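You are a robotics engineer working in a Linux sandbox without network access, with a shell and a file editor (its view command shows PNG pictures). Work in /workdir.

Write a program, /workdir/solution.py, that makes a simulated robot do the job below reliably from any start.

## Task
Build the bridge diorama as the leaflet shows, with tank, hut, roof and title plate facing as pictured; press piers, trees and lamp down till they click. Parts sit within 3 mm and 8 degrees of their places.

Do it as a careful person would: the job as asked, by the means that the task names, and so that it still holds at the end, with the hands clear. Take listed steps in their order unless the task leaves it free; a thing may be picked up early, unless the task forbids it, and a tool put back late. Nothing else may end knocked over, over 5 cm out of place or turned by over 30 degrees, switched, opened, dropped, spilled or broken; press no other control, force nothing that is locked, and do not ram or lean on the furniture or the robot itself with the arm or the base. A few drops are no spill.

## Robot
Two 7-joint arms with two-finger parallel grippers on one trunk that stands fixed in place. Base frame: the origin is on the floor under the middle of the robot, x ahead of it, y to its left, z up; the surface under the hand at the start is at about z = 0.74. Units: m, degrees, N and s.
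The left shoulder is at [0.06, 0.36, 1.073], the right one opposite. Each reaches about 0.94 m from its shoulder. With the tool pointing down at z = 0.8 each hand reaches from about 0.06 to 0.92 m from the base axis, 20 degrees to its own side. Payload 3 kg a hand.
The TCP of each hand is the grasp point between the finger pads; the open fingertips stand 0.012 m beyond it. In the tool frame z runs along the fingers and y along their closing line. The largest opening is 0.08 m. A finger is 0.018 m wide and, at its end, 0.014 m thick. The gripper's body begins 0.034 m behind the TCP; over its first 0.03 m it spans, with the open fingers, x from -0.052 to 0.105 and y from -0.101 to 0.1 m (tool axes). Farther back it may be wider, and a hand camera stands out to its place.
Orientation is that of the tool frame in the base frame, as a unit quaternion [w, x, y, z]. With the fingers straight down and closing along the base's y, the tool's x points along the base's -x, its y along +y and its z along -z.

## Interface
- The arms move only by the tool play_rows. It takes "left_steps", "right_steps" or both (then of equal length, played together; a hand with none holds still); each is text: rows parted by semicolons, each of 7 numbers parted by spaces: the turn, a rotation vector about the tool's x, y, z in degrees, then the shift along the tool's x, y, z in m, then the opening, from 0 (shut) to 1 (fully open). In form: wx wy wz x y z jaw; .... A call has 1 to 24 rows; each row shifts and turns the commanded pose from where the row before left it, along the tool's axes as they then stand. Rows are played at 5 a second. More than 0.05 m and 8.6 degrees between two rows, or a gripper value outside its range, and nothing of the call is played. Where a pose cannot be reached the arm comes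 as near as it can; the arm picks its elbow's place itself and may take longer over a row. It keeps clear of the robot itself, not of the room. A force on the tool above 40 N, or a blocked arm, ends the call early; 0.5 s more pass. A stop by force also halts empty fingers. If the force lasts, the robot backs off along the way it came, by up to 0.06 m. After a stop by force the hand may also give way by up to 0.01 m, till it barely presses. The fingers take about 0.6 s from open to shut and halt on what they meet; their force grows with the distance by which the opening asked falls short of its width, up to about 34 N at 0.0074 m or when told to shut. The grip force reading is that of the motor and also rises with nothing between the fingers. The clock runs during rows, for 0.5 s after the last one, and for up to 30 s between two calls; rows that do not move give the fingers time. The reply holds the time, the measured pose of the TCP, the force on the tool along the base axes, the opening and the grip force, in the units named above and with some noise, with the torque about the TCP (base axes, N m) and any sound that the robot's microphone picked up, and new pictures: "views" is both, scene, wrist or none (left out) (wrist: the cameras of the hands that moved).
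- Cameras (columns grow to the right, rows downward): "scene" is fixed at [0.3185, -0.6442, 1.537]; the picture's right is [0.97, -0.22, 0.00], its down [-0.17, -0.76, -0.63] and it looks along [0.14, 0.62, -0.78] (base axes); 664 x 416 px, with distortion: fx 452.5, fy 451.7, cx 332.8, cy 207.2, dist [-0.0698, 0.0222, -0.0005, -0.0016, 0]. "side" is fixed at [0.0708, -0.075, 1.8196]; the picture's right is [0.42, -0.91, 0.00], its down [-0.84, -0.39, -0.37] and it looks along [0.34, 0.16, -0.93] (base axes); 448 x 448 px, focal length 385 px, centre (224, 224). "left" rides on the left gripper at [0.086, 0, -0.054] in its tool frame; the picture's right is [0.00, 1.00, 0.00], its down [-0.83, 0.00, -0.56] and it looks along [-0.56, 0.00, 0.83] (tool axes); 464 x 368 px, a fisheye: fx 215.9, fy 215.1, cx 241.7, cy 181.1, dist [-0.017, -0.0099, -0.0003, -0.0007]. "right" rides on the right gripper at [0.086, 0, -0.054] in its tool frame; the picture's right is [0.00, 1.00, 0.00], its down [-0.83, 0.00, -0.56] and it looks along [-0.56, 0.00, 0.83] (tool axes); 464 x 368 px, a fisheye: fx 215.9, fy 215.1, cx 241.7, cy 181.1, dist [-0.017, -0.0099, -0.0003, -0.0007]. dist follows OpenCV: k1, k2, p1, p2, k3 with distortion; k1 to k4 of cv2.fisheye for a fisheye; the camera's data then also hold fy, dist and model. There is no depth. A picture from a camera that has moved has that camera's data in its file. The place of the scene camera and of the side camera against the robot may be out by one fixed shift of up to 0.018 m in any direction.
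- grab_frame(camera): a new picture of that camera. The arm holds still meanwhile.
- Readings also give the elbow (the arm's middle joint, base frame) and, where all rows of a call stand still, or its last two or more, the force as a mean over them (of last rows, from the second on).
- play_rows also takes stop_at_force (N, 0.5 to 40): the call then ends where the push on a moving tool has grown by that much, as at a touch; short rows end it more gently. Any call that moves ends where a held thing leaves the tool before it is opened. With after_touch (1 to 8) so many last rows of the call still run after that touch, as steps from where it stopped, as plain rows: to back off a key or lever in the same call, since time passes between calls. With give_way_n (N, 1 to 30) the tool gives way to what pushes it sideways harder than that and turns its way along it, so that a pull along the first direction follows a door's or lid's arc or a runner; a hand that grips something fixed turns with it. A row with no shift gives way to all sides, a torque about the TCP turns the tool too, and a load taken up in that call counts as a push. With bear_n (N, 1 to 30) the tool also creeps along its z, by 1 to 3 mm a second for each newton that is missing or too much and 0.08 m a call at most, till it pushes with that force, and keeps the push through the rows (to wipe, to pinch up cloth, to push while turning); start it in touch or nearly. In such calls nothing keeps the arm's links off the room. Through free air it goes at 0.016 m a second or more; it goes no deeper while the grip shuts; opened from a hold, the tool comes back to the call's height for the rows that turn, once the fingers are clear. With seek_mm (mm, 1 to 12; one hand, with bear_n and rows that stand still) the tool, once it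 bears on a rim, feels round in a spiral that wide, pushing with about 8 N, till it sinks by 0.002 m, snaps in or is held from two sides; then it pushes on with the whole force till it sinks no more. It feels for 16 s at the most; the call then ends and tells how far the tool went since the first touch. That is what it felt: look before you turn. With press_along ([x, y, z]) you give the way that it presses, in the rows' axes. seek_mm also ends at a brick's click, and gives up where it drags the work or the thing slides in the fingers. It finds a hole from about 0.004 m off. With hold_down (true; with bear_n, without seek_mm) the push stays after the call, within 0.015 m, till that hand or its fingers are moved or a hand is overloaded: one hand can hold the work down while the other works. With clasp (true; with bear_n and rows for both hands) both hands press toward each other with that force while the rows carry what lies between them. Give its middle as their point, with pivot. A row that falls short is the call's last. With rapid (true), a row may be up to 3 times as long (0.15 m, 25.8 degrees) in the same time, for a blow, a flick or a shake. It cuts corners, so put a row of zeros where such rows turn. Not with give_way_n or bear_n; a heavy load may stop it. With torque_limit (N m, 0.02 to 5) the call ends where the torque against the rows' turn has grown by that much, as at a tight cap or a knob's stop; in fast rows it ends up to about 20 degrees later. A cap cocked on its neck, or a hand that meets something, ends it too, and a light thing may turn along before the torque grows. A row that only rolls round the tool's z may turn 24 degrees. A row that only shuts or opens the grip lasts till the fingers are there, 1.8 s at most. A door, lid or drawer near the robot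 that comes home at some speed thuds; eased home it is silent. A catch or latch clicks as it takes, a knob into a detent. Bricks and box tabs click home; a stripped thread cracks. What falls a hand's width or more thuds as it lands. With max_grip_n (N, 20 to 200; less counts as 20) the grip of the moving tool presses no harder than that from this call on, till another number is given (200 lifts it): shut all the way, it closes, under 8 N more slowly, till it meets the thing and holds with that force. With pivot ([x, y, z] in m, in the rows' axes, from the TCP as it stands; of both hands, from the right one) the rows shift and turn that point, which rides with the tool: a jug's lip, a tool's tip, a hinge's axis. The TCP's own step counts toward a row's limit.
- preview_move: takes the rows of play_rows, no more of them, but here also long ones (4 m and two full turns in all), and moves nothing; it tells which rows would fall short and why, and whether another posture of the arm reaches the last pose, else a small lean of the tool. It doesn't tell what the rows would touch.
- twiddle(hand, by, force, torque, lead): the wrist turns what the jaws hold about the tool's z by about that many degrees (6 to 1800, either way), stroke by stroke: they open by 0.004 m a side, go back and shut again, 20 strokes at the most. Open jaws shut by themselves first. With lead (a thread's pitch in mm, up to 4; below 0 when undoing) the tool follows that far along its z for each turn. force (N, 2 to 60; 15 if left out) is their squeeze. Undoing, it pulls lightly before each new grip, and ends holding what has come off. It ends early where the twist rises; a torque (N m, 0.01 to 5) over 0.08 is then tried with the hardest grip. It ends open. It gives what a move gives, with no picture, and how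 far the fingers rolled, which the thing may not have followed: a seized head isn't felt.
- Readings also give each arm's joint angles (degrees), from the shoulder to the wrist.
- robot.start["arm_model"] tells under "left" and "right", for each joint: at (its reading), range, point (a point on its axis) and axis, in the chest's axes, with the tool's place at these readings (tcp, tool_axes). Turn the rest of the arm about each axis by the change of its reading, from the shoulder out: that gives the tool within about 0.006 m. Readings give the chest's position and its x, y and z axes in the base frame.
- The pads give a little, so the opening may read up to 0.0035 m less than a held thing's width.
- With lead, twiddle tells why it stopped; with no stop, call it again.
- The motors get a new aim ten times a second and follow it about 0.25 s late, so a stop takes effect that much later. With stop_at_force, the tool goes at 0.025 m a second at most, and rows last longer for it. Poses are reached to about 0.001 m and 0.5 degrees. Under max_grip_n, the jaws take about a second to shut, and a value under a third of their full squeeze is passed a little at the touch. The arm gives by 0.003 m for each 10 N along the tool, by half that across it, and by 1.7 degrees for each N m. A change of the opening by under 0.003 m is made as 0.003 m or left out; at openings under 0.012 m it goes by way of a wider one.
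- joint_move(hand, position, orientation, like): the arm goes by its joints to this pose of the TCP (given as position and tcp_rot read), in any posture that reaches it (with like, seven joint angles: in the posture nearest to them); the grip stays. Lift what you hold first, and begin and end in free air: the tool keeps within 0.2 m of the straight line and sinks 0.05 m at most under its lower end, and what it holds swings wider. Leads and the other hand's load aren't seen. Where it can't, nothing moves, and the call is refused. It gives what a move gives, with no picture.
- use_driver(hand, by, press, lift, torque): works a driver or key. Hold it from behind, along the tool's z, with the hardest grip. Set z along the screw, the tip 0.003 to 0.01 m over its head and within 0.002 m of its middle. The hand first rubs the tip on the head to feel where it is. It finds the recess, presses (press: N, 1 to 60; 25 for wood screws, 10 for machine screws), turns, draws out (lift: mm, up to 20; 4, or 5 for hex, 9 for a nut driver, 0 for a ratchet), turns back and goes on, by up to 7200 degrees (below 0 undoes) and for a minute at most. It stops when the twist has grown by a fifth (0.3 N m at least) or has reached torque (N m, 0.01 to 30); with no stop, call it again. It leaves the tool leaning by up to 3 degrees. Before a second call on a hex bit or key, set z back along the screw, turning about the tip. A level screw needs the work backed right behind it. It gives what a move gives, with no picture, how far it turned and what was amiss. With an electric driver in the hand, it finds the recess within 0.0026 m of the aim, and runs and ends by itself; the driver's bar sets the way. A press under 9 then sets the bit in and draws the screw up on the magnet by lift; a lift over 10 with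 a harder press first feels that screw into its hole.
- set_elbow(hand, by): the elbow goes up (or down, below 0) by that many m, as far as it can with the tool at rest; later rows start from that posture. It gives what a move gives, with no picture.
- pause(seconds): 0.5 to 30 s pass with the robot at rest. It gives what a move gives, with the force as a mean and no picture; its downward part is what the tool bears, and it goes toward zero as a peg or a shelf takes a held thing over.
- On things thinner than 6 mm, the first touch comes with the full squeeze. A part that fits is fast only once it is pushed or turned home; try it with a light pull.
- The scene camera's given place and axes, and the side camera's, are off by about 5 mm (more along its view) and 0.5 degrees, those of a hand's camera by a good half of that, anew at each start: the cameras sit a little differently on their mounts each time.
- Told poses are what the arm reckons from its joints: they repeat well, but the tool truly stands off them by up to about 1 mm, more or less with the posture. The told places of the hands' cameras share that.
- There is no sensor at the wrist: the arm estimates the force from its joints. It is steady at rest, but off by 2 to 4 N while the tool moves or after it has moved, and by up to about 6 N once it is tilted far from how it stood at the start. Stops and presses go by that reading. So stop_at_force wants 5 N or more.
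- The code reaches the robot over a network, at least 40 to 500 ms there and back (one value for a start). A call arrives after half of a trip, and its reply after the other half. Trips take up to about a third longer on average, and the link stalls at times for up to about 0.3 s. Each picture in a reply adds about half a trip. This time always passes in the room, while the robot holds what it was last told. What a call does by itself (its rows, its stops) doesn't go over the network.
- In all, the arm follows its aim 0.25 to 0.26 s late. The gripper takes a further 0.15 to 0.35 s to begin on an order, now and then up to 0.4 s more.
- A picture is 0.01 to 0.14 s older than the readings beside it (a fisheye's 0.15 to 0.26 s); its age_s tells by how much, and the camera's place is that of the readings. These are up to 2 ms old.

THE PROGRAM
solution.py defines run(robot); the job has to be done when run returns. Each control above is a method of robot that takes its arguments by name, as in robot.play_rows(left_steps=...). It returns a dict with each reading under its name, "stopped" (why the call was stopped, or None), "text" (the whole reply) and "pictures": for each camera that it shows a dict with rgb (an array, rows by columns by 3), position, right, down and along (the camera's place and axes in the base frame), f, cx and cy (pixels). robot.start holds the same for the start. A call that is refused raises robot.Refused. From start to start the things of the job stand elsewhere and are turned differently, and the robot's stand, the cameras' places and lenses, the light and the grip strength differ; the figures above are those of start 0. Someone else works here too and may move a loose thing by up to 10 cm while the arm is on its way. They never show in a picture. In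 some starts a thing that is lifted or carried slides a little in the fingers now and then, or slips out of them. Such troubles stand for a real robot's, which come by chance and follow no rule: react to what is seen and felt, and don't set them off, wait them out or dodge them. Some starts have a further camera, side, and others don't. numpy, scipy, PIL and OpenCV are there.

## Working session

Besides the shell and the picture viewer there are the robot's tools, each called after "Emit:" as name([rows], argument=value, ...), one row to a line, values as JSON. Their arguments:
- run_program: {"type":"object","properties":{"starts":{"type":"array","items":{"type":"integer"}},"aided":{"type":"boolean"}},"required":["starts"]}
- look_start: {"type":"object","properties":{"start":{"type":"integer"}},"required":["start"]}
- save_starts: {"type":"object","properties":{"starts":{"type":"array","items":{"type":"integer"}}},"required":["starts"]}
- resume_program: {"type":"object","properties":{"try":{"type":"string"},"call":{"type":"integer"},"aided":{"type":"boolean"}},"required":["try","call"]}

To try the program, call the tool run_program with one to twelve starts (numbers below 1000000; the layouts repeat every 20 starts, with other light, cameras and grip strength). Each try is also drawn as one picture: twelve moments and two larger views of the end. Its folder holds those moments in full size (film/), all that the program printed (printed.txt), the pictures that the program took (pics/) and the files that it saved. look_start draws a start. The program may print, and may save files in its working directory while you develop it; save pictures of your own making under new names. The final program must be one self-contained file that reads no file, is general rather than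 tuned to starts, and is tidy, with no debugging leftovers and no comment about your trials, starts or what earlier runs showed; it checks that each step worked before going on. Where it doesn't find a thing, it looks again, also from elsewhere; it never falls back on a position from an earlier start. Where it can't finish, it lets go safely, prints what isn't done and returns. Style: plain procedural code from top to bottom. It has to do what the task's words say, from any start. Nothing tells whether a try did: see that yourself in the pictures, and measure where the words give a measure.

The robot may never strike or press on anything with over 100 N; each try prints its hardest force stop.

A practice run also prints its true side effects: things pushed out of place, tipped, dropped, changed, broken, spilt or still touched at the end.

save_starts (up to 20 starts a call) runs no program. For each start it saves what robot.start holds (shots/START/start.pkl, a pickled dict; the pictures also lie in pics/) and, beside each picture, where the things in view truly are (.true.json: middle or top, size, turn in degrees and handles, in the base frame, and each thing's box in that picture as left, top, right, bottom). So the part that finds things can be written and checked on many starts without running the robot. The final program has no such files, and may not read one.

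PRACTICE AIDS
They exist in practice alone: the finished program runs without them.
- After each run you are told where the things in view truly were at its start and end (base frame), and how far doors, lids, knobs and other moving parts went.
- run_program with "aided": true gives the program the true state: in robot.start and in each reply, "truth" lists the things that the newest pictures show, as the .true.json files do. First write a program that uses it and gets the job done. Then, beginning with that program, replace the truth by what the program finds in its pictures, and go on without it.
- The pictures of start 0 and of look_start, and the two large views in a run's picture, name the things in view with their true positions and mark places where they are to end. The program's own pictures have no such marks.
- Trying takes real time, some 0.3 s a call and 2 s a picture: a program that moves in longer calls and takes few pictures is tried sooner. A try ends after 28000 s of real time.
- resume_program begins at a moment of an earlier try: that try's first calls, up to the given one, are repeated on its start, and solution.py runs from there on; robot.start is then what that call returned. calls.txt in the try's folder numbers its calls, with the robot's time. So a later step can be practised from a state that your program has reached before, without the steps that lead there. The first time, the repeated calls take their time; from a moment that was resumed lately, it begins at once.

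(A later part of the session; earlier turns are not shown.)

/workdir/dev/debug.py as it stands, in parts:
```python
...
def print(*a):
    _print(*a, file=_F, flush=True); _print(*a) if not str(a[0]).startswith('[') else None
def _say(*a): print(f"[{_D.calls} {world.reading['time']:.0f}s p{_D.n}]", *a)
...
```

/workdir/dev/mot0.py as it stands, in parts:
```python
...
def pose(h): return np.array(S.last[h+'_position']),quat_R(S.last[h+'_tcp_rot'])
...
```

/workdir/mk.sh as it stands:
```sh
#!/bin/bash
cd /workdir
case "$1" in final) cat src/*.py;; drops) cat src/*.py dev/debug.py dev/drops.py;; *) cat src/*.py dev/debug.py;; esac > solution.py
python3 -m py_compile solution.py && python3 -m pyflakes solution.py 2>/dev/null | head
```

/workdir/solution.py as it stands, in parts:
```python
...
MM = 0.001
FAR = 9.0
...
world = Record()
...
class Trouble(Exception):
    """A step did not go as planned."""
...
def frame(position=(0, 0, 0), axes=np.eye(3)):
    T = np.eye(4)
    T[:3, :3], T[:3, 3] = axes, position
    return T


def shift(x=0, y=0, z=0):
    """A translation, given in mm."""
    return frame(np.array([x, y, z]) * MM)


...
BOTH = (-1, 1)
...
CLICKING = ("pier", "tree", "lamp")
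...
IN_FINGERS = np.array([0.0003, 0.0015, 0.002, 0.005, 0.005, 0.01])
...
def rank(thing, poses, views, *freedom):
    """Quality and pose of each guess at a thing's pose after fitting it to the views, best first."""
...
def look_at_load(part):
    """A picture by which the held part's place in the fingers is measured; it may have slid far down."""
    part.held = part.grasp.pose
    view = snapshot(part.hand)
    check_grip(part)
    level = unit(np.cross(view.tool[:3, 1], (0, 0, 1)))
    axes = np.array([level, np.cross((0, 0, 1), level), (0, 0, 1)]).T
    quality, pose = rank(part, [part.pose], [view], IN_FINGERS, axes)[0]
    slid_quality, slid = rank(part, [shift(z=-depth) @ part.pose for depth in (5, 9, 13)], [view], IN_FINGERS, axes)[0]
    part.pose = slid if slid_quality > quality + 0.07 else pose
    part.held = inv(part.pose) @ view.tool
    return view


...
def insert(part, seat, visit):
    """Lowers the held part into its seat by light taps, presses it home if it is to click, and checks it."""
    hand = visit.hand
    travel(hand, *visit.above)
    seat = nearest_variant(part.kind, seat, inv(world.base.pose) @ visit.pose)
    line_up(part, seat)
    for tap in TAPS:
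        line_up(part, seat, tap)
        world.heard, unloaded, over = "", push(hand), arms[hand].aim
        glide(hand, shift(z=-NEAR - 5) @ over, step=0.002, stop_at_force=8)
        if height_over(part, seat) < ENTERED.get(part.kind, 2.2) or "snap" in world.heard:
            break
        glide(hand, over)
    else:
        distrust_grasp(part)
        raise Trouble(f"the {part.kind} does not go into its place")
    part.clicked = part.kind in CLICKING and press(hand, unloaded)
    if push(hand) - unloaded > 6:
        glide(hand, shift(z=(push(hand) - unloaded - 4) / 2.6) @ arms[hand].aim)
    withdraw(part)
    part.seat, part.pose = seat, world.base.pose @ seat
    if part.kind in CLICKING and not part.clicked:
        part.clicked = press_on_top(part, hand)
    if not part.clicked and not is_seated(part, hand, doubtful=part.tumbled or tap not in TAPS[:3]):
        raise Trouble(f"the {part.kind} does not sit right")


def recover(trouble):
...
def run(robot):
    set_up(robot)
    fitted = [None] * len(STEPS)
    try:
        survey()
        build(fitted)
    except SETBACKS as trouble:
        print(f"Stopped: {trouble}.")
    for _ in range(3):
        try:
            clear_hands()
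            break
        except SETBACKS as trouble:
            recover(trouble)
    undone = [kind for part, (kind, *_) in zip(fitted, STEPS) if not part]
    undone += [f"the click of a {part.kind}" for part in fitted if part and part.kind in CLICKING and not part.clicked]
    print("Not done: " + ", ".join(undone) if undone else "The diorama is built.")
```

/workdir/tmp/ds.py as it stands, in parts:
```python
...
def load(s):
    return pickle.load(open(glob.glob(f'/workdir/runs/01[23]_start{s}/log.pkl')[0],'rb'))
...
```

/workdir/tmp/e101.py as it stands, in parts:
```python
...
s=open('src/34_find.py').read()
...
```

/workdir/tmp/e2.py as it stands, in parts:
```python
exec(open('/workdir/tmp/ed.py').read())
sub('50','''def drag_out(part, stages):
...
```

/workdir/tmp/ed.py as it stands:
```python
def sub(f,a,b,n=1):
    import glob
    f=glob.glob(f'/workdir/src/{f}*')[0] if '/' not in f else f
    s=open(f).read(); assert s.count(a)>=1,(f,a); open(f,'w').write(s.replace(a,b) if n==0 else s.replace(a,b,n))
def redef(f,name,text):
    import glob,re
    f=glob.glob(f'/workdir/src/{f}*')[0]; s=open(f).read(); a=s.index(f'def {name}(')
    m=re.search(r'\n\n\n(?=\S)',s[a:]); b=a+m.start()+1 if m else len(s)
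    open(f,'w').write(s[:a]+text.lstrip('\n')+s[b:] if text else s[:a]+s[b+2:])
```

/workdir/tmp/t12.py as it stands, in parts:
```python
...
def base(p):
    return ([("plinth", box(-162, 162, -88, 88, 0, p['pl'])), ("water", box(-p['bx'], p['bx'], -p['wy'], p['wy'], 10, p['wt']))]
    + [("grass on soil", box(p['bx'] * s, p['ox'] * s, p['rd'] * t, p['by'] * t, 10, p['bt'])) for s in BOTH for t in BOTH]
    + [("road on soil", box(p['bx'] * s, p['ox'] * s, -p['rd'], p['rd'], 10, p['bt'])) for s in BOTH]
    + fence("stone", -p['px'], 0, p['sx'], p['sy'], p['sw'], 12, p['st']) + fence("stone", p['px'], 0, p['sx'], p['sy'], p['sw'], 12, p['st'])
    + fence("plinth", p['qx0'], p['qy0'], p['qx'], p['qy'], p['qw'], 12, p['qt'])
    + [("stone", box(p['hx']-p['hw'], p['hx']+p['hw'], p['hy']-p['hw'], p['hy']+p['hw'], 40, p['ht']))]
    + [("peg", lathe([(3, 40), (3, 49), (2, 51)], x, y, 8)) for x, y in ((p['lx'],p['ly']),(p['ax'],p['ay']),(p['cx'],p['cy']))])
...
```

```bash
cd /workdir && export OMP_NUM_THREADS=1 OPENBLAS_NUM_THREADS=1; cat > tmp/inhand_eval.py <<'EOF'
import pickle,numpy as np,sys,collections
np.set_printoptions(precision=2,suppress=True,linewidth=200)
R0=[r for r in pickle.load(open('/workdir/tmp/inhand_%s.pkl'%sys.argv[1],'rb')) if abs(r[4][0])<10 and abs(r[4][2])<6]
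for kind in sorted({r[2] for r in R0}):
  R=[r for r in R0 if r[2]==kind]; print(kind,len(R))
  for idx in ([4],[3,4,5],[2,3,4,5,6]):
    for m in (0,0.04,0.07):
        E=[]
        for r in R:
            q=r[3][:,0].copy(); q[4]+=m; k=idx[q[idx].argmax()]; E.append(r[3][k,1:3])
        E=np.array(E); print('  ',idx,m,'mean',E.mean(0),'sd',E.std(0),'n|x|>1.5',(abs(E[:,0])>1.5).sum(),'max',abs(E).max(0),'n|z|>1.7',(abs(E[:,1])>1.7).sum())
        if idx==[4]: break
EOF
python3 tmp/inhand_eval.py pier; time python3 tmp/inhand.py deck,truss,plate,tank,hut,roof,tree,lamp; python3 tmp/inhand_eval.py deck
```

```text
pier 142
   [4] 0 mean [ 0.42 -0.17] sd [0.77 0.74] n|x|>1.5 10 max [3.07 3.74] n|z|>1.7 4
   [3, 4, 5] 0 mean [ 0.74 -0.49] sd [0.66 0.74] n|x|>1.5 15 max [3.18 4.54] n|z|>1.7 3
   [3, 4, 5] 0.04 mean [ 0.51 -0.32] sd [0.66 0.72] n|x|>1.5 8 max [3.18 3.72] n|z|>1.7 4
   [3, 4, 5] 0.07 mean [ 0.41 -0.27] sd [0.68 0.71] n|x|>1.5 6 max [3.18 3.72] n|z|>1.7 4
   [2, 3, 4, 5, 6] 0 mean [ 0.77 -0.49] sd [0.72 0.78] n|x|>1.5 16 max [4.27 5.87] n|z|>1.7 3
   [2, 3, 4, 5, 6] 0.04 mean [ 0.51 -0.33] sd [0.68 0.69] n|x|>1.5 7 max [4.27 3.72] n|z|>1.7 4
   [2, 3, 4, 5, 6] 0.07 mean [ 0.41 -0.28] sd [0.69 0.68] n|x|>1.5 5 max [4.27 3.72] n|z|>1.7 4
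647
deck 67
   [4] 0 mean [0.28 0.54] sd [1.2  0.36] n|x|>1.5 3 max [6.19 1.22] n|z|>1.7 0
   [3, 4, 5] 0 mean [0.32 0.54] sd [1.1  0.35] n|x|>1.5 3 max [6.19 1.22] n|z|>1.7 0
   [3, 4, 5] 0.04 mean [0.28 0.54] sd [1.2  0.36] n|x|>1.5 3 max [6.19 1.22] n|z|>1.7 0
   [3, 4, 5] 0.07 mean [0.28 0.54] sd [1.2  0.36] n|x|>1.5 3 max [6.19 1.22] n|z|>1.7 0
   [2, 3, 4, 5, 6] 0 mean [0.36 0.54] sd [0.98 0.35] n|x|>1.5 2 max [6.19 1.22] n|z|>1.7 0
   [2, 3, 4, 5, 6] 0.04 mean [0.34 0.54] sd [0.97 0.36] n|x|>1.5 2 max [6.19 1.22] n|z|>1.7 0
   [2, 3, 4, 5, 6] 0.07 mean [0.28 0.54] sd [1.2  0.36] n|x|>1.5 3 max [6.19 1.22] n|z|>1.7 0
hut 64
   [4] 0 mean [0.09 0.17] sd [0.8  0.35] n|x|>1.5 4 max [2.1  0.91] n|z|>1.7 0
   [3, 4, 5] 0 mean [0.11 0.15] sd [0.81 0.35] n|x|>1.5 4 max [2.1 0.8] n|z|>1.7 0
   [3, 4, 5] 0.04 mean [0.09 0.17] sd [0.8  0.35] n|x|>1.5 4 max [2.1  0.91] n|z|>1.7 0
   [3, 4, 5] 0.07 mean [0.09 0.17] sd [0.8  0.35] n|x|>1.5 4 max [2.1  0.91] n|z|>1.7 0
   [2, 3, 4, 5, 6] 0 mean [0.11 0.15] sd [0.81 0.35] n|x|>1.5 4 max [2.1 0.8] n|z|>1.7 0
   [2, 3, 4, 5, 6] 0.04 mean [0.09 0.17] sd [0.8  0.35] n|x|>1.5 4 max [2.1  0.91] n|z|>1.7 0
   [2, 3, 4, 5, 6] 0.07 mean [0.09 0.17] sd [0.8  0.35] n|x|>1.5 4 max [2.1  0.91] n|z|>1.7 0
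lamp 64
   [4] 0 mean [-0.35  0.3 ] sd [0.58 0.43] n|x|>1.5 2 max [1.56 1.25] n|z|>1.7 0
   [3, 4, 5] 0 mean [-0.57  0.48] sd [0.76 0.6 ] n|x|>1.5 9 max [2.43 2.41] n|z|>1.7 2
   [3, 4, 5] 0.04 mean [-0.35  0.3 ] sd [0.58 0.43] n|x|>1.5 2 max [1.56 1.25] n|z|>1.7 0
   [3, 4, 5] 0.07 mean [-0.35  0.3 ] sd [0.58 0.43] n|x|>1.5 2 max [1.56 1.25] n|z|>1.7 0
   [2, 3, 4, 5, 6] 0 mean [-0.57  0.48] sd [0.76 0.6 ] n|x|>1.5 9 max [2.43 2.41] n|z|>1.7 2
   [2, 3, 4, 5, 6] 0.04 mean [-0.35  0.3 ] sd [0.58 0.43] n|x|>1.5 2 max [1.56 1.25] n|z|>1.7 0
   [2, 3, 4, 5, 6] 0.07 mean [-0.35  0.3 ] sd [0.58 0.43] n|x|>1.5 2 max [1.56 1.25] n|z|>1.7 0
plate 64
   [4] 0 mean [0.22 0.18] sd [0.79 0.46] n|x|>1.5 4 max [2.39 1.2 ] n|z|>1.7 0
   [3, 4, 5] 0 mean [ 1.33 -0.27] sd [0.95 0.59] n|x|>1.5 31 max [3.54 2.16] n|z|>1.7 1
   [3, 4, 5] 0.04 mean [0.32 0.14] sd [0.87 0.47] n|x|>1.5 7 max [2.77 1.2 ] n|z|>1.7 0
   [3, 4, 5] 0.07 mean [0.22 0.18] sd [0.79 0.46] n|x|>1.5 4 max [2.39 1.2 ] n|z|>1.7 0
   [2, 3, 4, 5, 6] 0 mean [ 1.83 -0.46] sd [1.3  0.69] n|x|>1.5 36 max [4.2  2.16] n|z|>1.7 2
   [2, 3, 4, 5, 6] 0.04 mean [ 1.01 -0.1 ] sd [1.5  0.71] n|x|>1.5 20 max [4.2  1.95] n|z|>1.7 1
   [2, 3, 4, 5, 6] 0.07 mean [0.43 0.09] sd [1.11 0.54] n|x|>1.5 9 max [4.2  1.45] n|z|>1.7 0
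roof 64
   [4] 0 mean [0.16 0.49] sd [0.68 0.4 ] n|x|>1.5 4 max [2.13 1.29] n|z|>1.7 0
   [3, 4, 5] 0 mean [0.22 0.45] sd [0.73 0.54] n|x|>1.5 5 max [2.13 2.06] n|z|>1.7 1
   [3, 4, 5] 0.04 mean [0.16 0.49] sd [0.68 0.4 ] n|x|>1.5 4 max [2.13 1.29] n|z|>1.7 0
   [3, 4, 5] 0.07 mean [0.16 0.49] sd [0.68 0.4 ] n|x|>1.5 4 max [2.13 1.29] n|z|>1.7 0
   [2, 3, 4, 5, 6] 0 mean [0.22 0.45] sd [0.73 0.54] n|x|>1.5 5 max [2.13 2.06] n|z|>1.7 1
   [2, 3, 4, 5, 6] 0.04 mean [0.16 0.49] sd [0.68 0.4 ] n|x|>1.5 4 max [2.13 1.29] n|z|>1.7 0
   [2, 3, 4, 5, 6] 0.07 mean [0.16 0.49] sd [0.68 0.4 ] n|x|>1.5 4 max [2.13 1.29] n|z|>1.7 0
tank 65
   [4] 0 mean [-0.08 -0.13] sd [0.68 0.43] n|x|>1.5 4 max [2.01 0.96] n|z|>1.7 0
   [3, 4, 5] 0 mean [-0.12 -0.12] sd [0.79 0.46] n|x|>1.5 5 max [2.07 1.1 ] n|z|>1.7 0
   [3, 4, 5] 0.04 mean [-0.1  -0.11] sd [0.69 0.43] n|x|>1.5 4 max [2.01 0.96] n|z|>1.7 0
   [3, 4, 5] 0.07 mean [-0.08 -0.13] sd [0.68 0.43] n|x|>1.5 4 max [2.01 0.96] n|z|>1.7 0
   [2, 3, 4, 5, 6] 0 mean [-0.12 -0.12] sd [0.79 0.46] n|x|>1.5 5 max [2.07 1.1 ] n|z|>1.7 0
   [2, 3, 4, 5, 6] 0.04 mean [-0.1  -0.11] sd [0.69 0.43] n|x|>1.5 4 max [2.01 0.96] n|z|>1.7 0
   [2, 3, 4, 5, 6] 0.07 mean [-0.08 -0.13] sd [0.68 0.43] n|x|>1.5 4 max [2.01 0.96] n|z|>1.7 0
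tree 122
   [4] 0 mean [-0.1   0.09] sd [0.71 0.46] n|x|>1.5 5 max [3.09 1.01] n|z|>1.7 0
   [3, 4, 5] 0 mean [-0.41  0.43] sd [0.93 0.88] n|x|>1.5 18 max [3.09 2.54] n|z|>1.7 17
   [3, 4, 5] 0.04 mean [-0.1   0.09] sd [0.71 0.46] n|x|>1.5 5 max [3.09 1.01] n|z|>1.7 0
   [3, 4, 5] 0.07 mean [-0.1   0.09] sd [0.71 0.46] n|x|>1.5 5 max [3.09 1.01] n|z|>1.7 0
   [2, 3, 4, 5, 6] 0 mean [-0.41  0.43] sd [0.93 0.88] n|x|>1.5 18 max [3.09 2.54] n|z|>1.7 17
   [2, 3, 4, 5, 6] 0.04 mean [-0.1   0.09] sd [0.71 0.46] n|x|>1.5 5 max [3.09 1.01] n|z|>1.7 0
   [2, 3, 4, 5, 6] 0.07 mean [-0.1   0.09] sd [0.71 0.46] n|x|>1.5 5 max [3.09 1.01] n|z|>1.7 0
truss 133
   [4] 0 mean [0.   0.23] sd [0.79 0.86] n|x|>1.5 8 max [2.3  4.06] n|z|>1.7 7
   [3, 4, 5] 0 mean [-0.1   0.23] sd [1.1  1.64] n|x|>1.5 20 max [3.53 4.28] n|z|>1.7 39
   [3, 4, 5] 0.04 mean [0.   0.23] sd [0.79 0.86] n|x|>1.5 8 max [2.3  4.06] n|z|>1.7 7
   [3, 4, 5] 0.07 mean [0.   0.23] sd [0.79 0.86] n|x|>1.5 8 max [2.3  4.06] n|z|>1.7 7
   [2, 3, 4, 5, 6] 0 mean [-0.    0.25] sd [1.34 1.9 ] n|x|>1.5 32 max [4.94 5.78] n|z|>1.7 41
   [2, 3, 4, 5, 6] 0.04 mean [0.   0.23] sd [0.79 0.86] n|x|>1.5 8 max [2.3  4.06] n|z|>1.7 7
   [2, 3, 4, 5, 6] 0.07 mean [0.   0.23] sd [0.79 0.86] n|x|>1.5 8 max [2.3  4.06] n|z|>1.7 7
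real	2m39.912s
user	4m59.189s
sys	0m15.940s
```

```bash
cd /workdir && echo "slips by kind, all runs since 020:"; cat runs/0[2-5]*/printed.txt | grep -o "the [a-z]* has slipped" | sort | uniq -c; ls -d runs/0[2-5]*/ | wc -l; grep -l "tree has slipped" runs/0[2-5]*/printed.txt | tr '\n' ' '; echo; for f in $(grep -l "tree has slipped\|lamp has slipped" runs/0[2-5]*/log.txt); do echo == $f; grep -E "PLAN (tree|lamp)|has slipped|left the tool|examined (tree|lamp)" $f | grep -B2 -A2 -E "(tree|lamp) has slipped" | cut -c1-150; done | head -120; cat dev/drops.py
```

```text
slips by kind, all runs since 020:
      4 the deck has slipped
      6 the hut has slipped
     34 the pier has slipped
      5 the plate has slipped
      8 the roof has slipped
      7 the tank has slipped
     12 the tree has slipped
     11 the truss has slipped
167
runs/022_start50/printed.txt runs/029_start73/printed.txt runs/033_start86/printed.txt runs/034_start107/printed.txt runs/035_start113/printed.txt runs/041_start13/printed.txt runs/043_start136/printed.txt runs/046_start148/printed.txt runs/055_start151/printed.txt runs/055_start152/printed.txt runs/055_start155/printed.txt 
== runs/022_start50/log.txt
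[416 826s p78] PLAN tree cpu 4.8: lay r 0.1 w26 tilt38 at [ 394.7 -230. ] gcost 0.0 > r 0.1 w26 tilt50 at [ 434.2 -230. ]
[425 849s p79]    play_rows stopped: stopped in row 5 (right hand): the held thing left the tool; the commanded pose is now the measured one heard: No
Setback: the tree has slipped out of the fingers.
[440 872s p83]   examined tree True cpu 5 at [ 434.2 -226.8] est-true [-0.9  0.5 -0.5]  tilt 90.0/90
[440 872s p83] PLAN tree cpu 6.3: lay r 0.3 w27.045923271850448 tilt22 at [ 361.2 -233.5] gcost 0.3 > r 0.6 w27.045923271850448 tilt68 at [ 359.2 -230
== runs/029_start73/log.txt
[474 846s p81] PLAN tree cpu 4.3: lay r 0.1 w26 tilt38 at [424.7 -80. ] gcost 0.0 > r 0.1 w26 tilt50 at [464.2 -80. ]
[485 868s p82]    joint_move stopped: stopped (right hand): the held thing left the tool; the commanded pose is now the measured one heard: None
Setback: the tree has slipped out of the fingers.
[500 890s p86]   examined tree True cpu 4 at [464.4 -79.8] est-true [-0.2 -0.1 -0.5]  tilt 90.0/90
[500 890s p86] PLAN tree cpu 5.3: lay r 0.2 w27.045924877509314 tilt42 at [446.5 -76.6] gcost 0.4 > r 0.2 w27.045924877509314 tilt48 at [464.2 -80. ]
[509 911s p87]    joint_move stopped: stopped (right hand): the held thing left the tool; the commanded pose is now the measured one heard: None
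Setback: the tree has slipped out of the fingers.
[524 933s p91]   examined tree True cpu 5 at [477.6 -86.6] est-true [-0.5 -0.1 -0.5]  tilt 90.0/90
[524 933s p91] PLAN tree cpu 9.8: None
== runs/033_start86/log.txt
[561 892s p99] PLAN tree cpu 5.0: aside r 0.4 w27.247394376534242 tilt14 at [ 575.1 -136.3] gcost 2.1 > r 0.1 w27.247394376534242 tilt2 at [ 471.3 -11
[572 911s p100]    joint_move stopped: stopped (right hand): the held thing left the tool; the commanded pose is now the measured one heard: None
Setback: the tree has slipped out of the fingers.
[588 930s p104]   examined tree True cpu 5 at [ 524.4 -127.9] est-true [ 0.7 -0.1 -0.5]  tilt 90.0/90
[588 930s p104] PLAN tree cpu 4.0: lay r 0.4 w27.04592339837256 tilt22 at [ 475.5 -145.9] gcost 0.3 > r 0.7 w27.04592339837256 tilt68 at [ 379.2 -140.
== runs/041_start13/log.txt
[1160 1942s p201] PLAN tree cpu 3.7: lay r 0.1 w27.04592354861503 tilt42 at [ 501.9 -133. ] gcost 0.4 sag 0 > r 0.2 w27.04592354861503 tilt48 at [464.
[1170 1962s p202]    joint_move stopped: stopped (right hand): the held thing left the tool; the commanded pose is now the measured one heard: thud
Setback: the tree has slipped out of the fingers.
[1187 1985s p206]   examined tree False cpu 2 at [ 514.5 -109.7] est-true [ 205.5 -169.7    8. ]  tilt 76.3/90
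[1202 2007s p210]   examined tree True cpu 4 at [446.6 223.2] est-true [ 0.8 -0.1  0.5]  tilt 90.0/90

# practice harness: every part is let fall once on a laden move
_R = np.random.default_rng(int(_tm.time() * 1e3) % 2 ** 31); _travel = travel; _dropped = set()
def travel(hand, q, target):
    part = arms[hand].load
    if part and part.name not in _dropped and _R.random() < (0.5 if part.kind in CLICKING and part.grasp.final is False else 1):
        _dropped.add(part.name); park(other(hand)); arms[hand].parked = False
        way = route(hand, q, arms[other(hand)].q)
        if way:
            stops = [arms[hand].q] + way; i = _R.integers(len(way)); f = _R.random()
            for via in way[:i]: swing(hand, via, forward(hand, via[None])[0][0])
            A, B = (forward(hand, (stops[i] + (stops[i + 1] - stops[i]) * g)[None])[0][0] for g in (f * 0.8, f * 0.8 + 0.2))
            A, B = shift(z=_R.random() * 30) @ A, shift(z=20) @ B
            qa = inverse(hand, A[None], (stops[i] + (stops[i + 1] - stops[i]) * f * 0.8)[None])[0][0]
            swing(hand, qa, A)
            d = A[:3, :3].T @ (B[:3, 3] - A[:3, 3]); d *= min(1, 0.1 / np.linalg.norm(d)); w = _R.normal(0, 2.5, 3).clip(-4.5, 4.5)
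            jaw = min(1, (gap(hand) + 20) / 80)
            rows = ';'.join(' '.join(f'{v:.5f}' for v in (*w, *d / 4, jaw)) for _ in range(4))
            take_reading(world.robot.play_rows(**{hand + '_steps': rows})); arms[hand].aim = tool_pose(hand)
            arms[hand].load = None; set_jaws(hand, 0); arms[hand].load = part
            _say(f'DROPPED {part.kind}')
            raise Trouble(f'the {part.kind} was let fall')
    return _travel(hand, q, target)
_fill = fill_seat
def fill_seat(kind, seat):
    r = _fill(kind, seat)
    if not r: _say('FAILED', kind)
    if not r and kind not in ('pier', 'deck', 'hut'):
        clear_hands()
        for t in world.things:
            if t.kind == kind and t.seat is None and t.handled: t.seat = inv(world.base.pose) @ t.pose; t.lost = False; t.clicked = True; return t
    return r
```

```bash
cd /workdir && rm -rf src_bak10 && cp -r src src_bak10 && python3 - <<'EOF'
exec(open('/workdir/tmp/ed.py').read())
sub('60','''    """A picture by which the held part's place in the fingers is measured; it may have slid far down."""''',
 '''    """A picture by which the held part's place in the fingers is measured; it may be off its middle or far down."""''')
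sub('60','''    slid_quality, slid = rank(part, [shift(z=-depth) @ part.pose for depth in (5, 9, 13)], [view], IN_FINGERS, axes)[0]
''','''    slides = [frame(1.5 * MM * side * level) for side in BOTH] + [shift(z=-depth) for depth in (5, 9, 13)]
    slid_quality, slid = rank(part, [slide @ part.pose for slide in slides], [view], IN_FINGERS, axes)[0]
''')
sub('60','''        part.clicked = press_on_top(part, hand)
    if not part.clicked and''','''        part.clicked = press_on_top(part, hand)
        if not part.clicked:
            part.seat, part.lost = None, True
            raise Trouble(f"the {part.kind} does not click home")
    if not part.clicked and''')
sub('70','''    undone += [f"the click of a {part.kind}" for part in fitted if part and part.kind in CLICKING and not part.clicked]
''','')
EOF
./mk.sh && awk 'length>120' src/*.py | wc -l && cat >> solution.py <<'EOF'
# fault injection: the first pier, lamp and tree are not pressed at their first try; the second pier is picked 3 mm off
_skipped = {}; _press = press; _insert = insert; _top = press_on_top; _close = close_on
def insert(part, seat, visit):
    _skipped['now'] = part.kind in CLICKING and part.kind not in _skipped; _skipped[part.kind] = 1
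    return _insert(part, seat, visit)
def press(hand, unloaded, m=FAR): return "snap" in world.heard if _skipped['now'] else _press(hand, unloaded, m)
def press_on_top(part, hand): return "snap" in world.heard if _skipped['now'] else _top(part, hand)
def close_on(part, hand, grasp, tool):
    if part.kind == 'pier' and grasp.final and any(t.clicked for t in world.things) and 'off' not in _skipped:
        _skipped['off'] = 1; tool = tool @ shift(x=3 if robot_sign() else -3); _say('  PICK OFF')
    return _close(part, hand, grasp, tool)
def robot_sign(): return world.base.pose[0, 3] > 0.55
EOF
```

```text
0
```

Emit:
run_program(starts=[159,157], aided=true)

```text
start 159: the program ran to its end; ended at 1154 s after 785 calls; force stops 0; side effects: none; picture: runs/060_start159/film.png
truly, at the start (base frame, m): diorama base middle [0.645, 0.088, 0.765], turned -91.0 degrees; bridge truss middle [0.69, 0.395, 0.757], turned -94.0 degrees; bridge truss middle [0.743, 0.412, 0.757], turned -100.0 degrees; bridge deck middle [0.556, 0.341, 0.745], turned 165.0 degrees; guard hut middle [0.505, 0.048, 0.757], turned 22.0 degrees; hut roof middle [0.863, -0.35, 0.751], turned 178.0 degrees; title plate middle [0.447, 0.129, 0.749], turned 53.0 degrees; forest green model middle [0.507, -0.368, 0.757], turned -146.0 degrees; bridge pier middle [0.553, 0.511, 0.75], turned -145.0 degrees; model tree middle [0.447, -0.086, 0.753], turned -116.0 degrees; bridge pier middle [0.462, 0.224, 0.75], turned -136.0 degrees; model tree middle [0.683, -0.151, 0.753], turned -132.0 degrees; model street lamp middle [0.649, -0.393, 0.748], turned 29.0 degrees; diorama leaflet middle [0.89, 0.051, 0.873], turned -98.0 degrees; blue retail carton middle [1.006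, -0.303, 0.815], turned -92.0 degrees; blue retail carton middle [1.006, -0.3, 0.765], turned -88.0 degrees
truly, at the end (base frame, m): diorama base middle [0.635, 0.058, 0.765], turned -91.0 degrees; bridge truss middle [0.671, 0.057, 0.791], turned 89.0 degrees; bridge truss middle [0.598, 0.06, 0.791], turned -91.0 degrees; bridge deck middle [0.635, 0.058, 0.78], turned 89.0 degrees; guard hut middle [0.689, -0.063, 0.799], turned -91.0 degrees; hut roof middle [0.689, -0.063, 0.82], turned 89.0 degrees; title plate middle [0.563, 0.06, 0.763], turned -91.0 degrees; forest green model middle [0.635, 0.051, 0.798], turned -91.0 degrees; bridge pier middle [0.634, 0.018, 0.767], turned -91.0 degrees; model tree middle [0.581, 0.167, 0.822], turned 151.0 degrees; bridge pier middle [0.636, 0.098, 0.767], turned -91.0 degrees; model tree middle [0.695, 0.179, 0.822], turned 132.0 degrees; model street lamp middle [0.587, -0.043, 0.816], turned -39.0 degrees
truly, parts that move: green gift box lid flap turns from 90 (shut) to 0 (open) degrees: 0 at the start, 0 to 0 on the way, 0 at the end; green gift box lid turns from 90 (shut) to 0 (open) degrees: 0 at the start, 0 to 0 on the way, 0 at the end; green gift box right lid wing turns from 90 (shut) to 0 (open) degrees: 0 at the start, 0 to 0 on the way, 0 at the end
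Setback: the pier does not click home.
Setback: the pier does not click home.
Setback: the lamp does not click home.
Setback: the tree does not click home.
The diorama is built.

start 157: the program ran to its end; ended at 1921 s after 1319 calls; force stops 0; side effects: none; picture: runs/060_start157/film.png
truly, at the start (base frame, m): diorama base middle [0.446, 0.19, 0.765], turned -85.0 degrees; bridge truss middle [0.546, 0.532, 0.757], turned -96.0 degrees; bridge truss middle [0.613, 0.451, 0.757], turned -89.0 degrees; bridge deck middle [0.471, 0.509, 0.745], turned 76.0 degrees; guard hut middle [0.396, -0.071, 0.757], turned -101.0 degrees; hut roof middle [0.29, -0.033, 0.751], turned -28.0 degrees; title plate middle [0.476, -0.276, 0.749], turned -109.0 degrees; forest green model middle [0.673, -0.213, 0.757], turned 2.0 degrees; bridge pier middle [0.357, 0.482, 0.75], turned -31.0 degrees; model tree middle [0.627, 0.034, 0.753], turned -79.0 degrees; bridge pier middle [0.286, 0.273, 0.75], turned -19.0 degrees; model tree middle [0.503, -0.118, 0.753], turned 140.0 degrees; model street lamp middle [0.291, 0.128, 0.748], turned -158.0 degrees; blue retail carton middle [0.856, -0.203, 0.815], turned -92.0 degrees; blue retail carton middle [0.856, -0.2, 0.765], turned -88.0 degrees; blue retail carton middle [0.856, -0.394, 0.815], turned -89.0 degrees
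truly, at the end (base frame, m): diorama base middle [0.447, 0.19, 0.765], turned -85.0 degrees; bridge truss middle [0.411, 0.187, 0.791], turned 95.0 degrees; bridge truss middle [0.483, 0.194, 0.791], turned 95.0 degrees; bridge deck middle [0.447, 0.19, 0.78], turned -85.0 degrees; guard hut middle [0.514, 0.076, 0.799], turned -85.0 degrees; hut roof middle [0.514, 0.075, 0.82], turned 95.0 degrees; title plate middle [0.375, 0.183, 0.763], turned -85.0 degrees; forest green model middle [0.448, 0.183, 0.798], turned -85.0 degrees; bridge pier middle [0.45, 0.15, 0.767], turned -85.0 degrees; model tree middle [0.627, 0.034, 0.753], turned -79.0 degrees; bridge pier middle [0.443, 0.23, 0.767], turned 95.0 degrees; model tree middle [0.503, -0.118, 0.753], turned 140.0 degrees; model street lamp middle [0.41, 0.084, 0.817], turned -176.0 degrees
truly, parts that move: green gift box lid flap turns from 90 (shut) to 0 (open) degrees: 0 at the start, 0 to 0 on the way, 0 at the end; green gift box lid turns from 90 (shut) to 0 (open) degrees: 0 at the start, 0 to 0 on the way, 0 at the end; green gift box left lid wing turns from 90 (shut) to 0 (open) degrees: 0 at the start, 0 to 0 on the way, 0 at the end; green gift box right lid wing turns from 90 (shut) to 0 (open) degrees: 0 at the start, 0 to 0 on the way, 0 at the end
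Setback: the pier has slipped out of the fingers.
Setback: the pier does not click home.
Setback: the pier has slipped out of the fingers.
Setback: the pier does not click home.
Setback: the lamp does not click home.
Setback: a lamp is not to be seen.
Setback: a lamp is not to be seen.
Setback: a lamp is not to be seen.
Setback: a lamp is not to be seen.
Setback: a lamp is not to be seen.
Setback: a lamp is not to be seen.
Setback: a lamp is not to be seen.
Setback: a lamp is not to be seen.
Setback: a lamp is not to be seen.
Not done: lamp, tree, tree
```

```bash
cd /workdir && cp tmp/final_v4.py solution.py; cut -c1-175 runs/060_start159/log.txt | grep -v "shut \|facing" | awk '/PLAN (deck|tank|truss|plate|hut|roof)/{skip=1} /PLAN (pier|lamp|tree)/{skip=0} !skip || /PLAN|Setback/' | tail -n +8 | head -120
```

```text
[153 223s p42] PLAN pier cpu 1.4: lay l 0.2 w15 tilt30 at [474. 460.] gcost 0.0 sag 0 > l 1.0 w15 tilt60 at [457. 580.]
[158 230s p43]   spot pier True cpu 1.6 est-true [-0.7 -1.4  0. ]  tilt 90.0/90
[162 238s p43]   pick True gap 14.9
[168 245s p44]   load gap 14.9 slid [ 0.6  0.4 -0.3] est-true [ 1.  -0.6 -0.2] yaw -0.4 tilt 0.2/1
[173 252s p44] PLAN pier cpu 0.5: insert l 0.1 w20 tilt0 at [457. 580.] gcost 0.0 sag 0 > l 0.8 w20 tilt0 at [634.9  98.2]
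[179 260s p45]   spot pier True cpu 1.0 est-true [ 0.2 -0.9 -0. ] yaw 0.1 tilt 0.0/0
[183 267s p45]   pick True gap 19.3
[186 272s p46]   load gap 19.3 slid [0.6 0.2 0.1] est-true [-0.1 -0.2 -0.3] yaw -0.2 tilt 0.1/0
[186 272s p46]     base est-true [-0.9 -1.6  0.5] yaw -0.2 tilt 0.0/0
[189 276s p47]   load gap 19.3 slid [ 1.3  0.1 -0.4] est-true [ 0.2 -0.8 -0.9] yaw -0.2 tilt 0.1/0
[189 276s p47]     base est-true [-0.8 -1.   0.5] yaw -0.2 tilt 0.0/0
[191 280s p47]     TAP pier height 0.6 F [-0.8 -0.2 -0.2] TRUE off base-axes [ 0.  -0.7  2. ] tap-axes [-0.7 -0.0] yaw 0.0 tilt 0
Setback: the pier does not click home.
[207 296s p51]   examined pier True cpu 6 at [635.   97.9] est-true [-1.  -0.1 -0.5] yaw -0.2 tilt 1.9/0
[207 296s p51] PLAN pier cpu 0.6: insert l 0.4 w20 tilt2 at [634.   98.3] gcost 0.0 sag 0 > l 0.8 w20 tilt0 at [635.   97.9]
[213 311s p52]   spot pier True cpu 0.3 est-true [-1.   0.1 -0.5] yaw -0.4 tilt 1.9/0
[217 317s p52]   pick True gap 19.3
[220 318s p53]   load gap 19.3 slid [ 0.6  0.2 -0.7] est-true [-0.4 -0.7 -0.5] yaw -0.2 tilt 0.3/2
[220 318s p53]     base est-true [-0.5 -0.2  0.5] yaw -0.1 tilt 0.0/0
[223 322s p54]   load gap 19.3 slid [ 0.5  0.2 -0.6] est-true [-0.5 -0.3 -0.1] yaw -0.2 tilt 0.2/2
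[223 322s p54]     base est-true [-0.3 -0.4  0.5] yaw -0.1 tilt 0.0/0
[225 326s p54]     TAP pier height 1.2 F [0.  0.6 0.6] TRUE off base-axes [-0.   0.3  2. ] tap-axes [0.3 0.0] yaw 0.0 tilt 1
[230 332s p54]     press True F 23.2 (unloaded -1.1)
[233 336s p54] PLAN pier cpu 1.3: lay l 0.3 w15 tilt30 at [541.9 502.9] gcost 0.0 sag 0 > l 0.4 w15 tilt60 at [502. 550.]
[240 347s p55]   spot pier True cpu 1.1 est-true [-0.3 -1.3  0. ]  tilt 90.0/90
[244 354s p55]   pick True gap 14.9
[248 360s p56]   load gap 14.9 slid [ 0.5  0.3 -0.2] est-true [ 0.6 -0.3  0.4] yaw 0.0 tilt 0.3/1
[253 367s p56] PLAN pier cpu 0.5: insert l 0.1 w20 tilt0 at [502. 550.] gcost 0.0 sag 0 > l 0.8 w20 tilt0 at [632.9  17.6]
[258 373s p57]   spot pier True cpu 0.9 est-true [-0.7 -2.1 -0. ] yaw 0.0 tilt 0.0/0
[258 373s p57]   PICK OFF
[262 379s p57]   pick True gap 19.3
[266 383s p58]   load gap 19.3 slid [2.5 0.  1.1] est-true [-2.8 -0.4  0.9] yaw 0.0 tilt 0.2/0
[266 383s p58]     base est-true [-0.3  0.1  0.5] yaw -0.2 tilt 0.0/0
[269 387s p59]   load gap 19.3 slid [ 0.3  0.1 -0.4] est-true [-5.  -0.8 -0.5] yaw 0.5 tilt 0.2/0
[269 387s p59]     base est-true [-0.3 -0.   0.5] yaw -0.2 tilt 0.0/0
[271 391s p59]     TAP pier height 4.0 F [-1.1 -0.8  0.9] TRUE off base-axes [0.9 5.7 5. ] tap-axes [5.7 -0.9] yaw 0.0 tilt 1
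[274 393s p60]   load gap 19.3 slid [ 0.3 -0.2 -0. ] est-true [-5.2 -1.1 -0.7] yaw 0.4 tilt 0.3/0
[274 393s p60]     base est-true [-0.4  0.1  0.5] yaw -0.1 tilt 0.0/0
[276 396s p60]     TAP pier height 4.2 F [-0.1 -1.1 -0.2] TRUE off base-axes [-0.1  3.7  5. ] tap-axes [3.7 0.1] yaw 0.0 tilt 2
[279 398s p61]   load gap 19.3 slid [ 0.  -0.   0.8] est-true [-5.4 -1.   0.7] yaw 0.2 tilt 0.1/2
[279 398s p61]     base est-true [-0.3 -0.1  0.5] yaw -0.1 tilt 0.0/0
[281 402s p61]     TAP pier height 4.3 F [-0.5 -0.1 -0.1] TRUE off base-axes [-0.1  6.7  4. ] tap-axes [6.7 0.1] yaw 0.0 tilt 2
[284 404s p62]   load gap 19.3 slid [ 0.  -0.1  0.7] est-true [-5.2 -0.6  0.4] yaw 0.6 tilt 0.2/1
[284 404s p62]     base est-true [-0.4 -0.1  0.5] yaw -0.1 tilt 0.0/0
[286 407s p62]     TAP pier height 4.8 F [-0.4  0.1 -0.2] TRUE off base-axes [-0.1  5.7  4. ] tap-axes [5.7 0.1] yaw 0.0 tilt 1
[289 409s p63]   load gap 19.3 slid [-0.   0.2  0.7] est-true [-5.6 -0.4  0.2] yaw -0.2 tilt 1.0/3
[289 409s p63]     base est-true [-0.4 -0.3  0.5] yaw -0.1 tilt 0.0/0
[291 412s p63]     TAP pier height 3.9 F [-0.6 -0.9  1.1] TRUE off base-axes [-0.1  6.7  4. ] tap-axes [6.7 0.1] yaw 0.0 tilt 2
[294 414s p64]   load gap 19.3 slid [ 0.1 -0.2  0.3] est-true [-5.2 -0.5  0.4] yaw 0.1 tilt 0.9/1
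[294 414s p64]     base est-true [-0.5  0.1  0.5] yaw -0.1 tilt 0.0/0
[296 418s p64]     TAP pier height 3.1 F [-0.2  0.4  0.5] TRUE off base-axes [-0.1  3.7  3. ] tap-axes [3.7 0.1] yaw -1.0 tilt 3
[303 426s p64]     press False F 33.7 (unloaded -1.4)
[317 444s p64]     press False F 33.1 (unloaded 0.5)
Setback: the pier does not click home.
[332 460s p68]   examined pier True cpu 6 at [632.7  18.1] est-true [-0.7 -0.6 -0.5] yaw 0.2 tilt 3.6/3
[332 460s p68] PLAN pier cpu 0.8: insert l 0.8 w20 tilt4 at [638.1  17.5] gcost 0.0 sag 0 > l 0.8 w20 tilt0 at [632.7  18.1]
[337 474s p69]   spot pier True cpu 0.3 est-true [-0.9 -0.6 -0.5] yaw 0.4 tilt 3.6/3
[341 480s p69]   pick True gap 19.3
[344 482s p70]   load gap 19.3 slid [ 0.8  0.1 -0.1] est-true [-0.2 -0.9 -0.3] yaw 0.2 tilt 0.1/0
[344 482s p70]     base est-true [-1.3 -0.1  0.5] yaw -0.2 tilt 0.0/0
[347 486s p71]   load gap 19.3 slid [0.3 0.  0.1] est-true [-1.3 -0.5  0.2] yaw -0.3 tilt 0.2/0
[347 486s p71]     base est-true [-1.4  0.   0.5] yaw -0.1 tilt 0.0/0
[349 490s p71]     TAP pier height 1.6 F [-1.1  0.5 -0.5] TRUE off base-axes [ 0.  -0.3  2. ] tap-axes [-0.3 -0.0] yaw 0.0 tilt 0
[354 496s p71]     press True F 20.8 (unloaded 0.7)
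[357 499s p71] PLAN deck cpu 0.4: insert l 0.0 w56 tilt0 at [555.6 340.3] gcost 0.0 sag 0 > l 0.1 w56 tilt0 at [633.6  58. ]
[384 536s p77] PLAN tank cpu 0.3: insert r 0.0 w50 tilt0 at [ 507.3 -367.8] gcost 0.0 sag 0 > r 1.0 w50 tilt0 at [633.6  50.5]
[405 574s p81] PLAN truss cpu 0.7: insert l 0.1 w5 tilt15 at [688.5 394.4] gcost 0.3 sag 0 > l 0.5 w5 tilt15 at [670.5  57.2]
[427 608s p85] PLAN truss cpu 0.7: insert l 0.1 w5 tilt15 at [742.6 412.1] gcost 0.3 sag 0 > l 0.5 w5 tilt15 at [597.6  58.1]
[448 634s p89] PLAN plate cpu 0.7: insert l 0.8 w76 tilt15 at [446.1 128.7] gcost 0.3 sag 0 > l 1.8 w76 tilt15 at [561.6  59. ]
[472 673s p93] PLAN hut cpu 0.9: insert l 0.1 w36 tilt0 at [504.3  47.5] gcost 0.0 sag 0 > l 0.3 w36 tilt0 at [688.4 -63.6]
[479 688s p95] PLAN hut cpu 1.0: insert l 0.1 w36 tilt0 at [504.3  47.6] gcost 0.0 sag 0 > l 0.3 w36 tilt0 at [688.4 -63.6]
[500 718s p99] PLAN roof cpu 5.8: lay r 0.1 w44.40000000000158 tilt22 at [ 861.7 -351. ] gcost 0.7 sag 0 > r 0.2 w44.40000000000158 tilt22 at [442.7  55. ]
[520 754s p101] PLAN roof cpu 0.9: insert r 0.2 w42 tilt0 at [442.7  55. ] gcost 0.0 sag 0 > r 1.0 w42 tilt0 at [688.  -63.6]
[542 784s p105] PLAN lamp cpu 4.1: lay r 0.5 w4 tilt46 at [ 618.5 -409.5] gcost 0.0 sag 0 > r 0.1 w4 tilt47 at [ 521.4 -215. ]
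[547 793s p106]   spot lamp True cpu 0.5 est-true [-0.1  0.2  0.6]  tilt 92.7/93
[551 800s p106]   pick True gap 2.5
[555 805s p107]   load gap 2.5 slid [-0.1  0.3  0.4] est-true [ 0.3 -0.2 -0.4]  tilt 0.3/1
[560 812s p107] PLAN lamp cpu 2.7: insert r 0.0 w4 tilt0 at [ 521.4 -215. ] gcost 0.0 sag 0 > r 0.1 w4 tilt0 at [585.8 -42.9]
[565 820s p108]   spot lamp True cpu 0.7 est-true [0.1 0.  0.5]  tilt 0.0/0
[569 826s p108]   pick True gap 3.7
[572 829s p109]   load gap 3.7 slid [0.  0.2 0.4] est-true [-0.2  0.2  0.1]  tilt 0.1/0
[572 829s p109]     base est-true [-0.5  0.4  0.5] yaw -0.2 tilt 0.0/0
[575 833s p110]   load gap 3.7 slid [0.1 0.2 0.4] est-true [ 0.2 -0.1  0.6]  tilt 0.0/0
[575 833s p110]     base est-true [-0.5  0.5  0.5] yaw -0.2 tilt 0.0/0
[577 837s p110]     TAP lamp height 1.7 F [-1.6 -0.4  0. ] TRUE off base-axes [-0.2 -0.2  1.5] tap-axes [0.3 0.1] yaw -31.0 tilt 0
Setback: the lamp does not click home.
[594 857s p114]   examined lamp False cpu 6 at [586.3 -42.5] est-true [-0.7  0.5 -1.5]  tilt 0.0/0
[607 874s p118]   examined lamp True cpu 4 at [634.5  58.5] est-true [-0.6  0.4 -1.5]  tilt 0.0/0
[607 874s p118] PLAN lamp cpu 3.8: insert r 0.1 w4 tilt0 at [586.4 -42.6] gcost 0.0 sag 0 > r 0.1 w4 tilt0 at [586.3 -42.5]
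[612 887s p119]   spot lamp True cpu 0.2 est-true [-0.7  1.1 -1.5]  tilt 0.0/0
[616 892s p119]   pick True gap 3.7
[619 894s p120]   load gap 3.7 slid [0.  0.1 0.5] est-true [-0.9  0.8 -0.2]  tilt 0.2/0
[619 894s p120]     base est-true [-0.7  0.7  0.5] yaw -0.2 tilt 0.0/0
[622 898s p121]   load gap 3.7 slid [0.1 0.  0.4] est-true [-0.5  0.5 -0.7]  tilt 0.3/1
[622 898s p121]     base est-true [-0.6  0.7  0.5] yaw -0.2 tilt 0.0/0
[624 902s p121]     TAP lamp height 1.0 F [-0.6  0.8  0.6] TRUE off base-axes [-0.2 -0.2  1.5] tap-axes [0.3 0.1] yaw -38.0 tilt 0
[627 906s p121]     press True F 14.7 (unloaded -0.1)
[630 910s p121] PLAN tree cpu 3.9: lay r 1.6 w27.999999999988923 tilt22 at [ 428.3 -121.8] gcost 0.8 sag 0 > r 1.1 w27.999999999988923 tilt66 at [454.2  40. ]
[635 920s p122]   spot tree True cpu 0.9 est-true [-0.5  0.2  1.1]  tilt 88.0/90
[639 926s p122]   pick True gap 25.6
[643 932s p123]   load gap 25.6 slid [-0.1  0.1  2.3] est-true [-0.9  1.   1.8]  tilt 0.2/2
[648 939s p123] PLAN tree cpu 3.6: insert l 0.1 w26 tilt0 at [454.2  40. ] gcost 0.0 sag 0 > l 0.0 w26 tilt0 at [580.7 167.8]
[654 952s p124]   spot tree True cpu 0.8 est-true [-0.8 -0.3  0.5]  tilt 0.0/0
[658 959s p124]   pick True gap 26.0
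[661 962s p125]   load gap 26.0 slid [ 0.2  0.  -0.2] est-true [-0.3 -1.3 -0.1]  tilt 0.2/0
[661 962s p125]     base est-true [-1.2 -0.4  0.5] yaw -0.2 tilt 0.0/0
[664 966s p126]   load gap 26.0 slid [ 0.3 -0.  -0.3] est-true [-1.1 -1.2 -0.1]  tilt 0.2/0
[664 966s p126]     base est-true [-1.  -0.6  0.5] yaw -0.1 tilt 0.0/0
[666 970s p126]     TAP tree height 1.0 F [-0.9 -0.4  0.8] TRUE off base-axes [-0.   0.1  1.5] tap-axes [-0.1 0.1] yaw -30.0 tilt 0
Setback: the tree does not click home.
[681 986s p130]   examined tree True cpu 4 at [580.2 166.5] est-true [-0.5 -0.7 -1.5]  tilt 0.0/0
[681 986s p130] PLAN tree cpu 2.9: insert l 0.0 w26 tilt0 at [580.5 166.3] gcost 0.0 sag 0 > l 0.0 w26 tilt0 at [580.2 166.5]
[686 999s p131]   spot tree True cpu 0.2 est-true [-0.9 -1.3 -1.5]  tilt 0.0/0
[690 1005s p131]   pick True gap 26.0
[693 1007s p132]   load gap 26.0 slid [0.1 0.3 0.6] est-true [-0.7 -1.2 -1.2]  tilt 0.2/0
[693 1007s p132]     base est-true [-1.1 -0.4  0.5] yaw -0.1 tilt 0.0/0
[696 1011s p133]   load gap 26.0 slid [0.3 0.3 0.6] est-true [-0.5 -1.2 -1. ]  tilt 0.1/0
[696 1011s p133]     base est-true [-0.9 -0.6  0.5] yaw -0.1 tilt 0.0/0
[698 1015s p133]     TAP tree height 0.7 F [ 0.2 -0.8  2.2] TRUE off base-axes [-0.   0.1  1.5] tap-axes [-0.1 0.1] yaw -28.0 tilt 0
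[702 1019s p133]     press True F 21.6 (unloaded 0.0)
```

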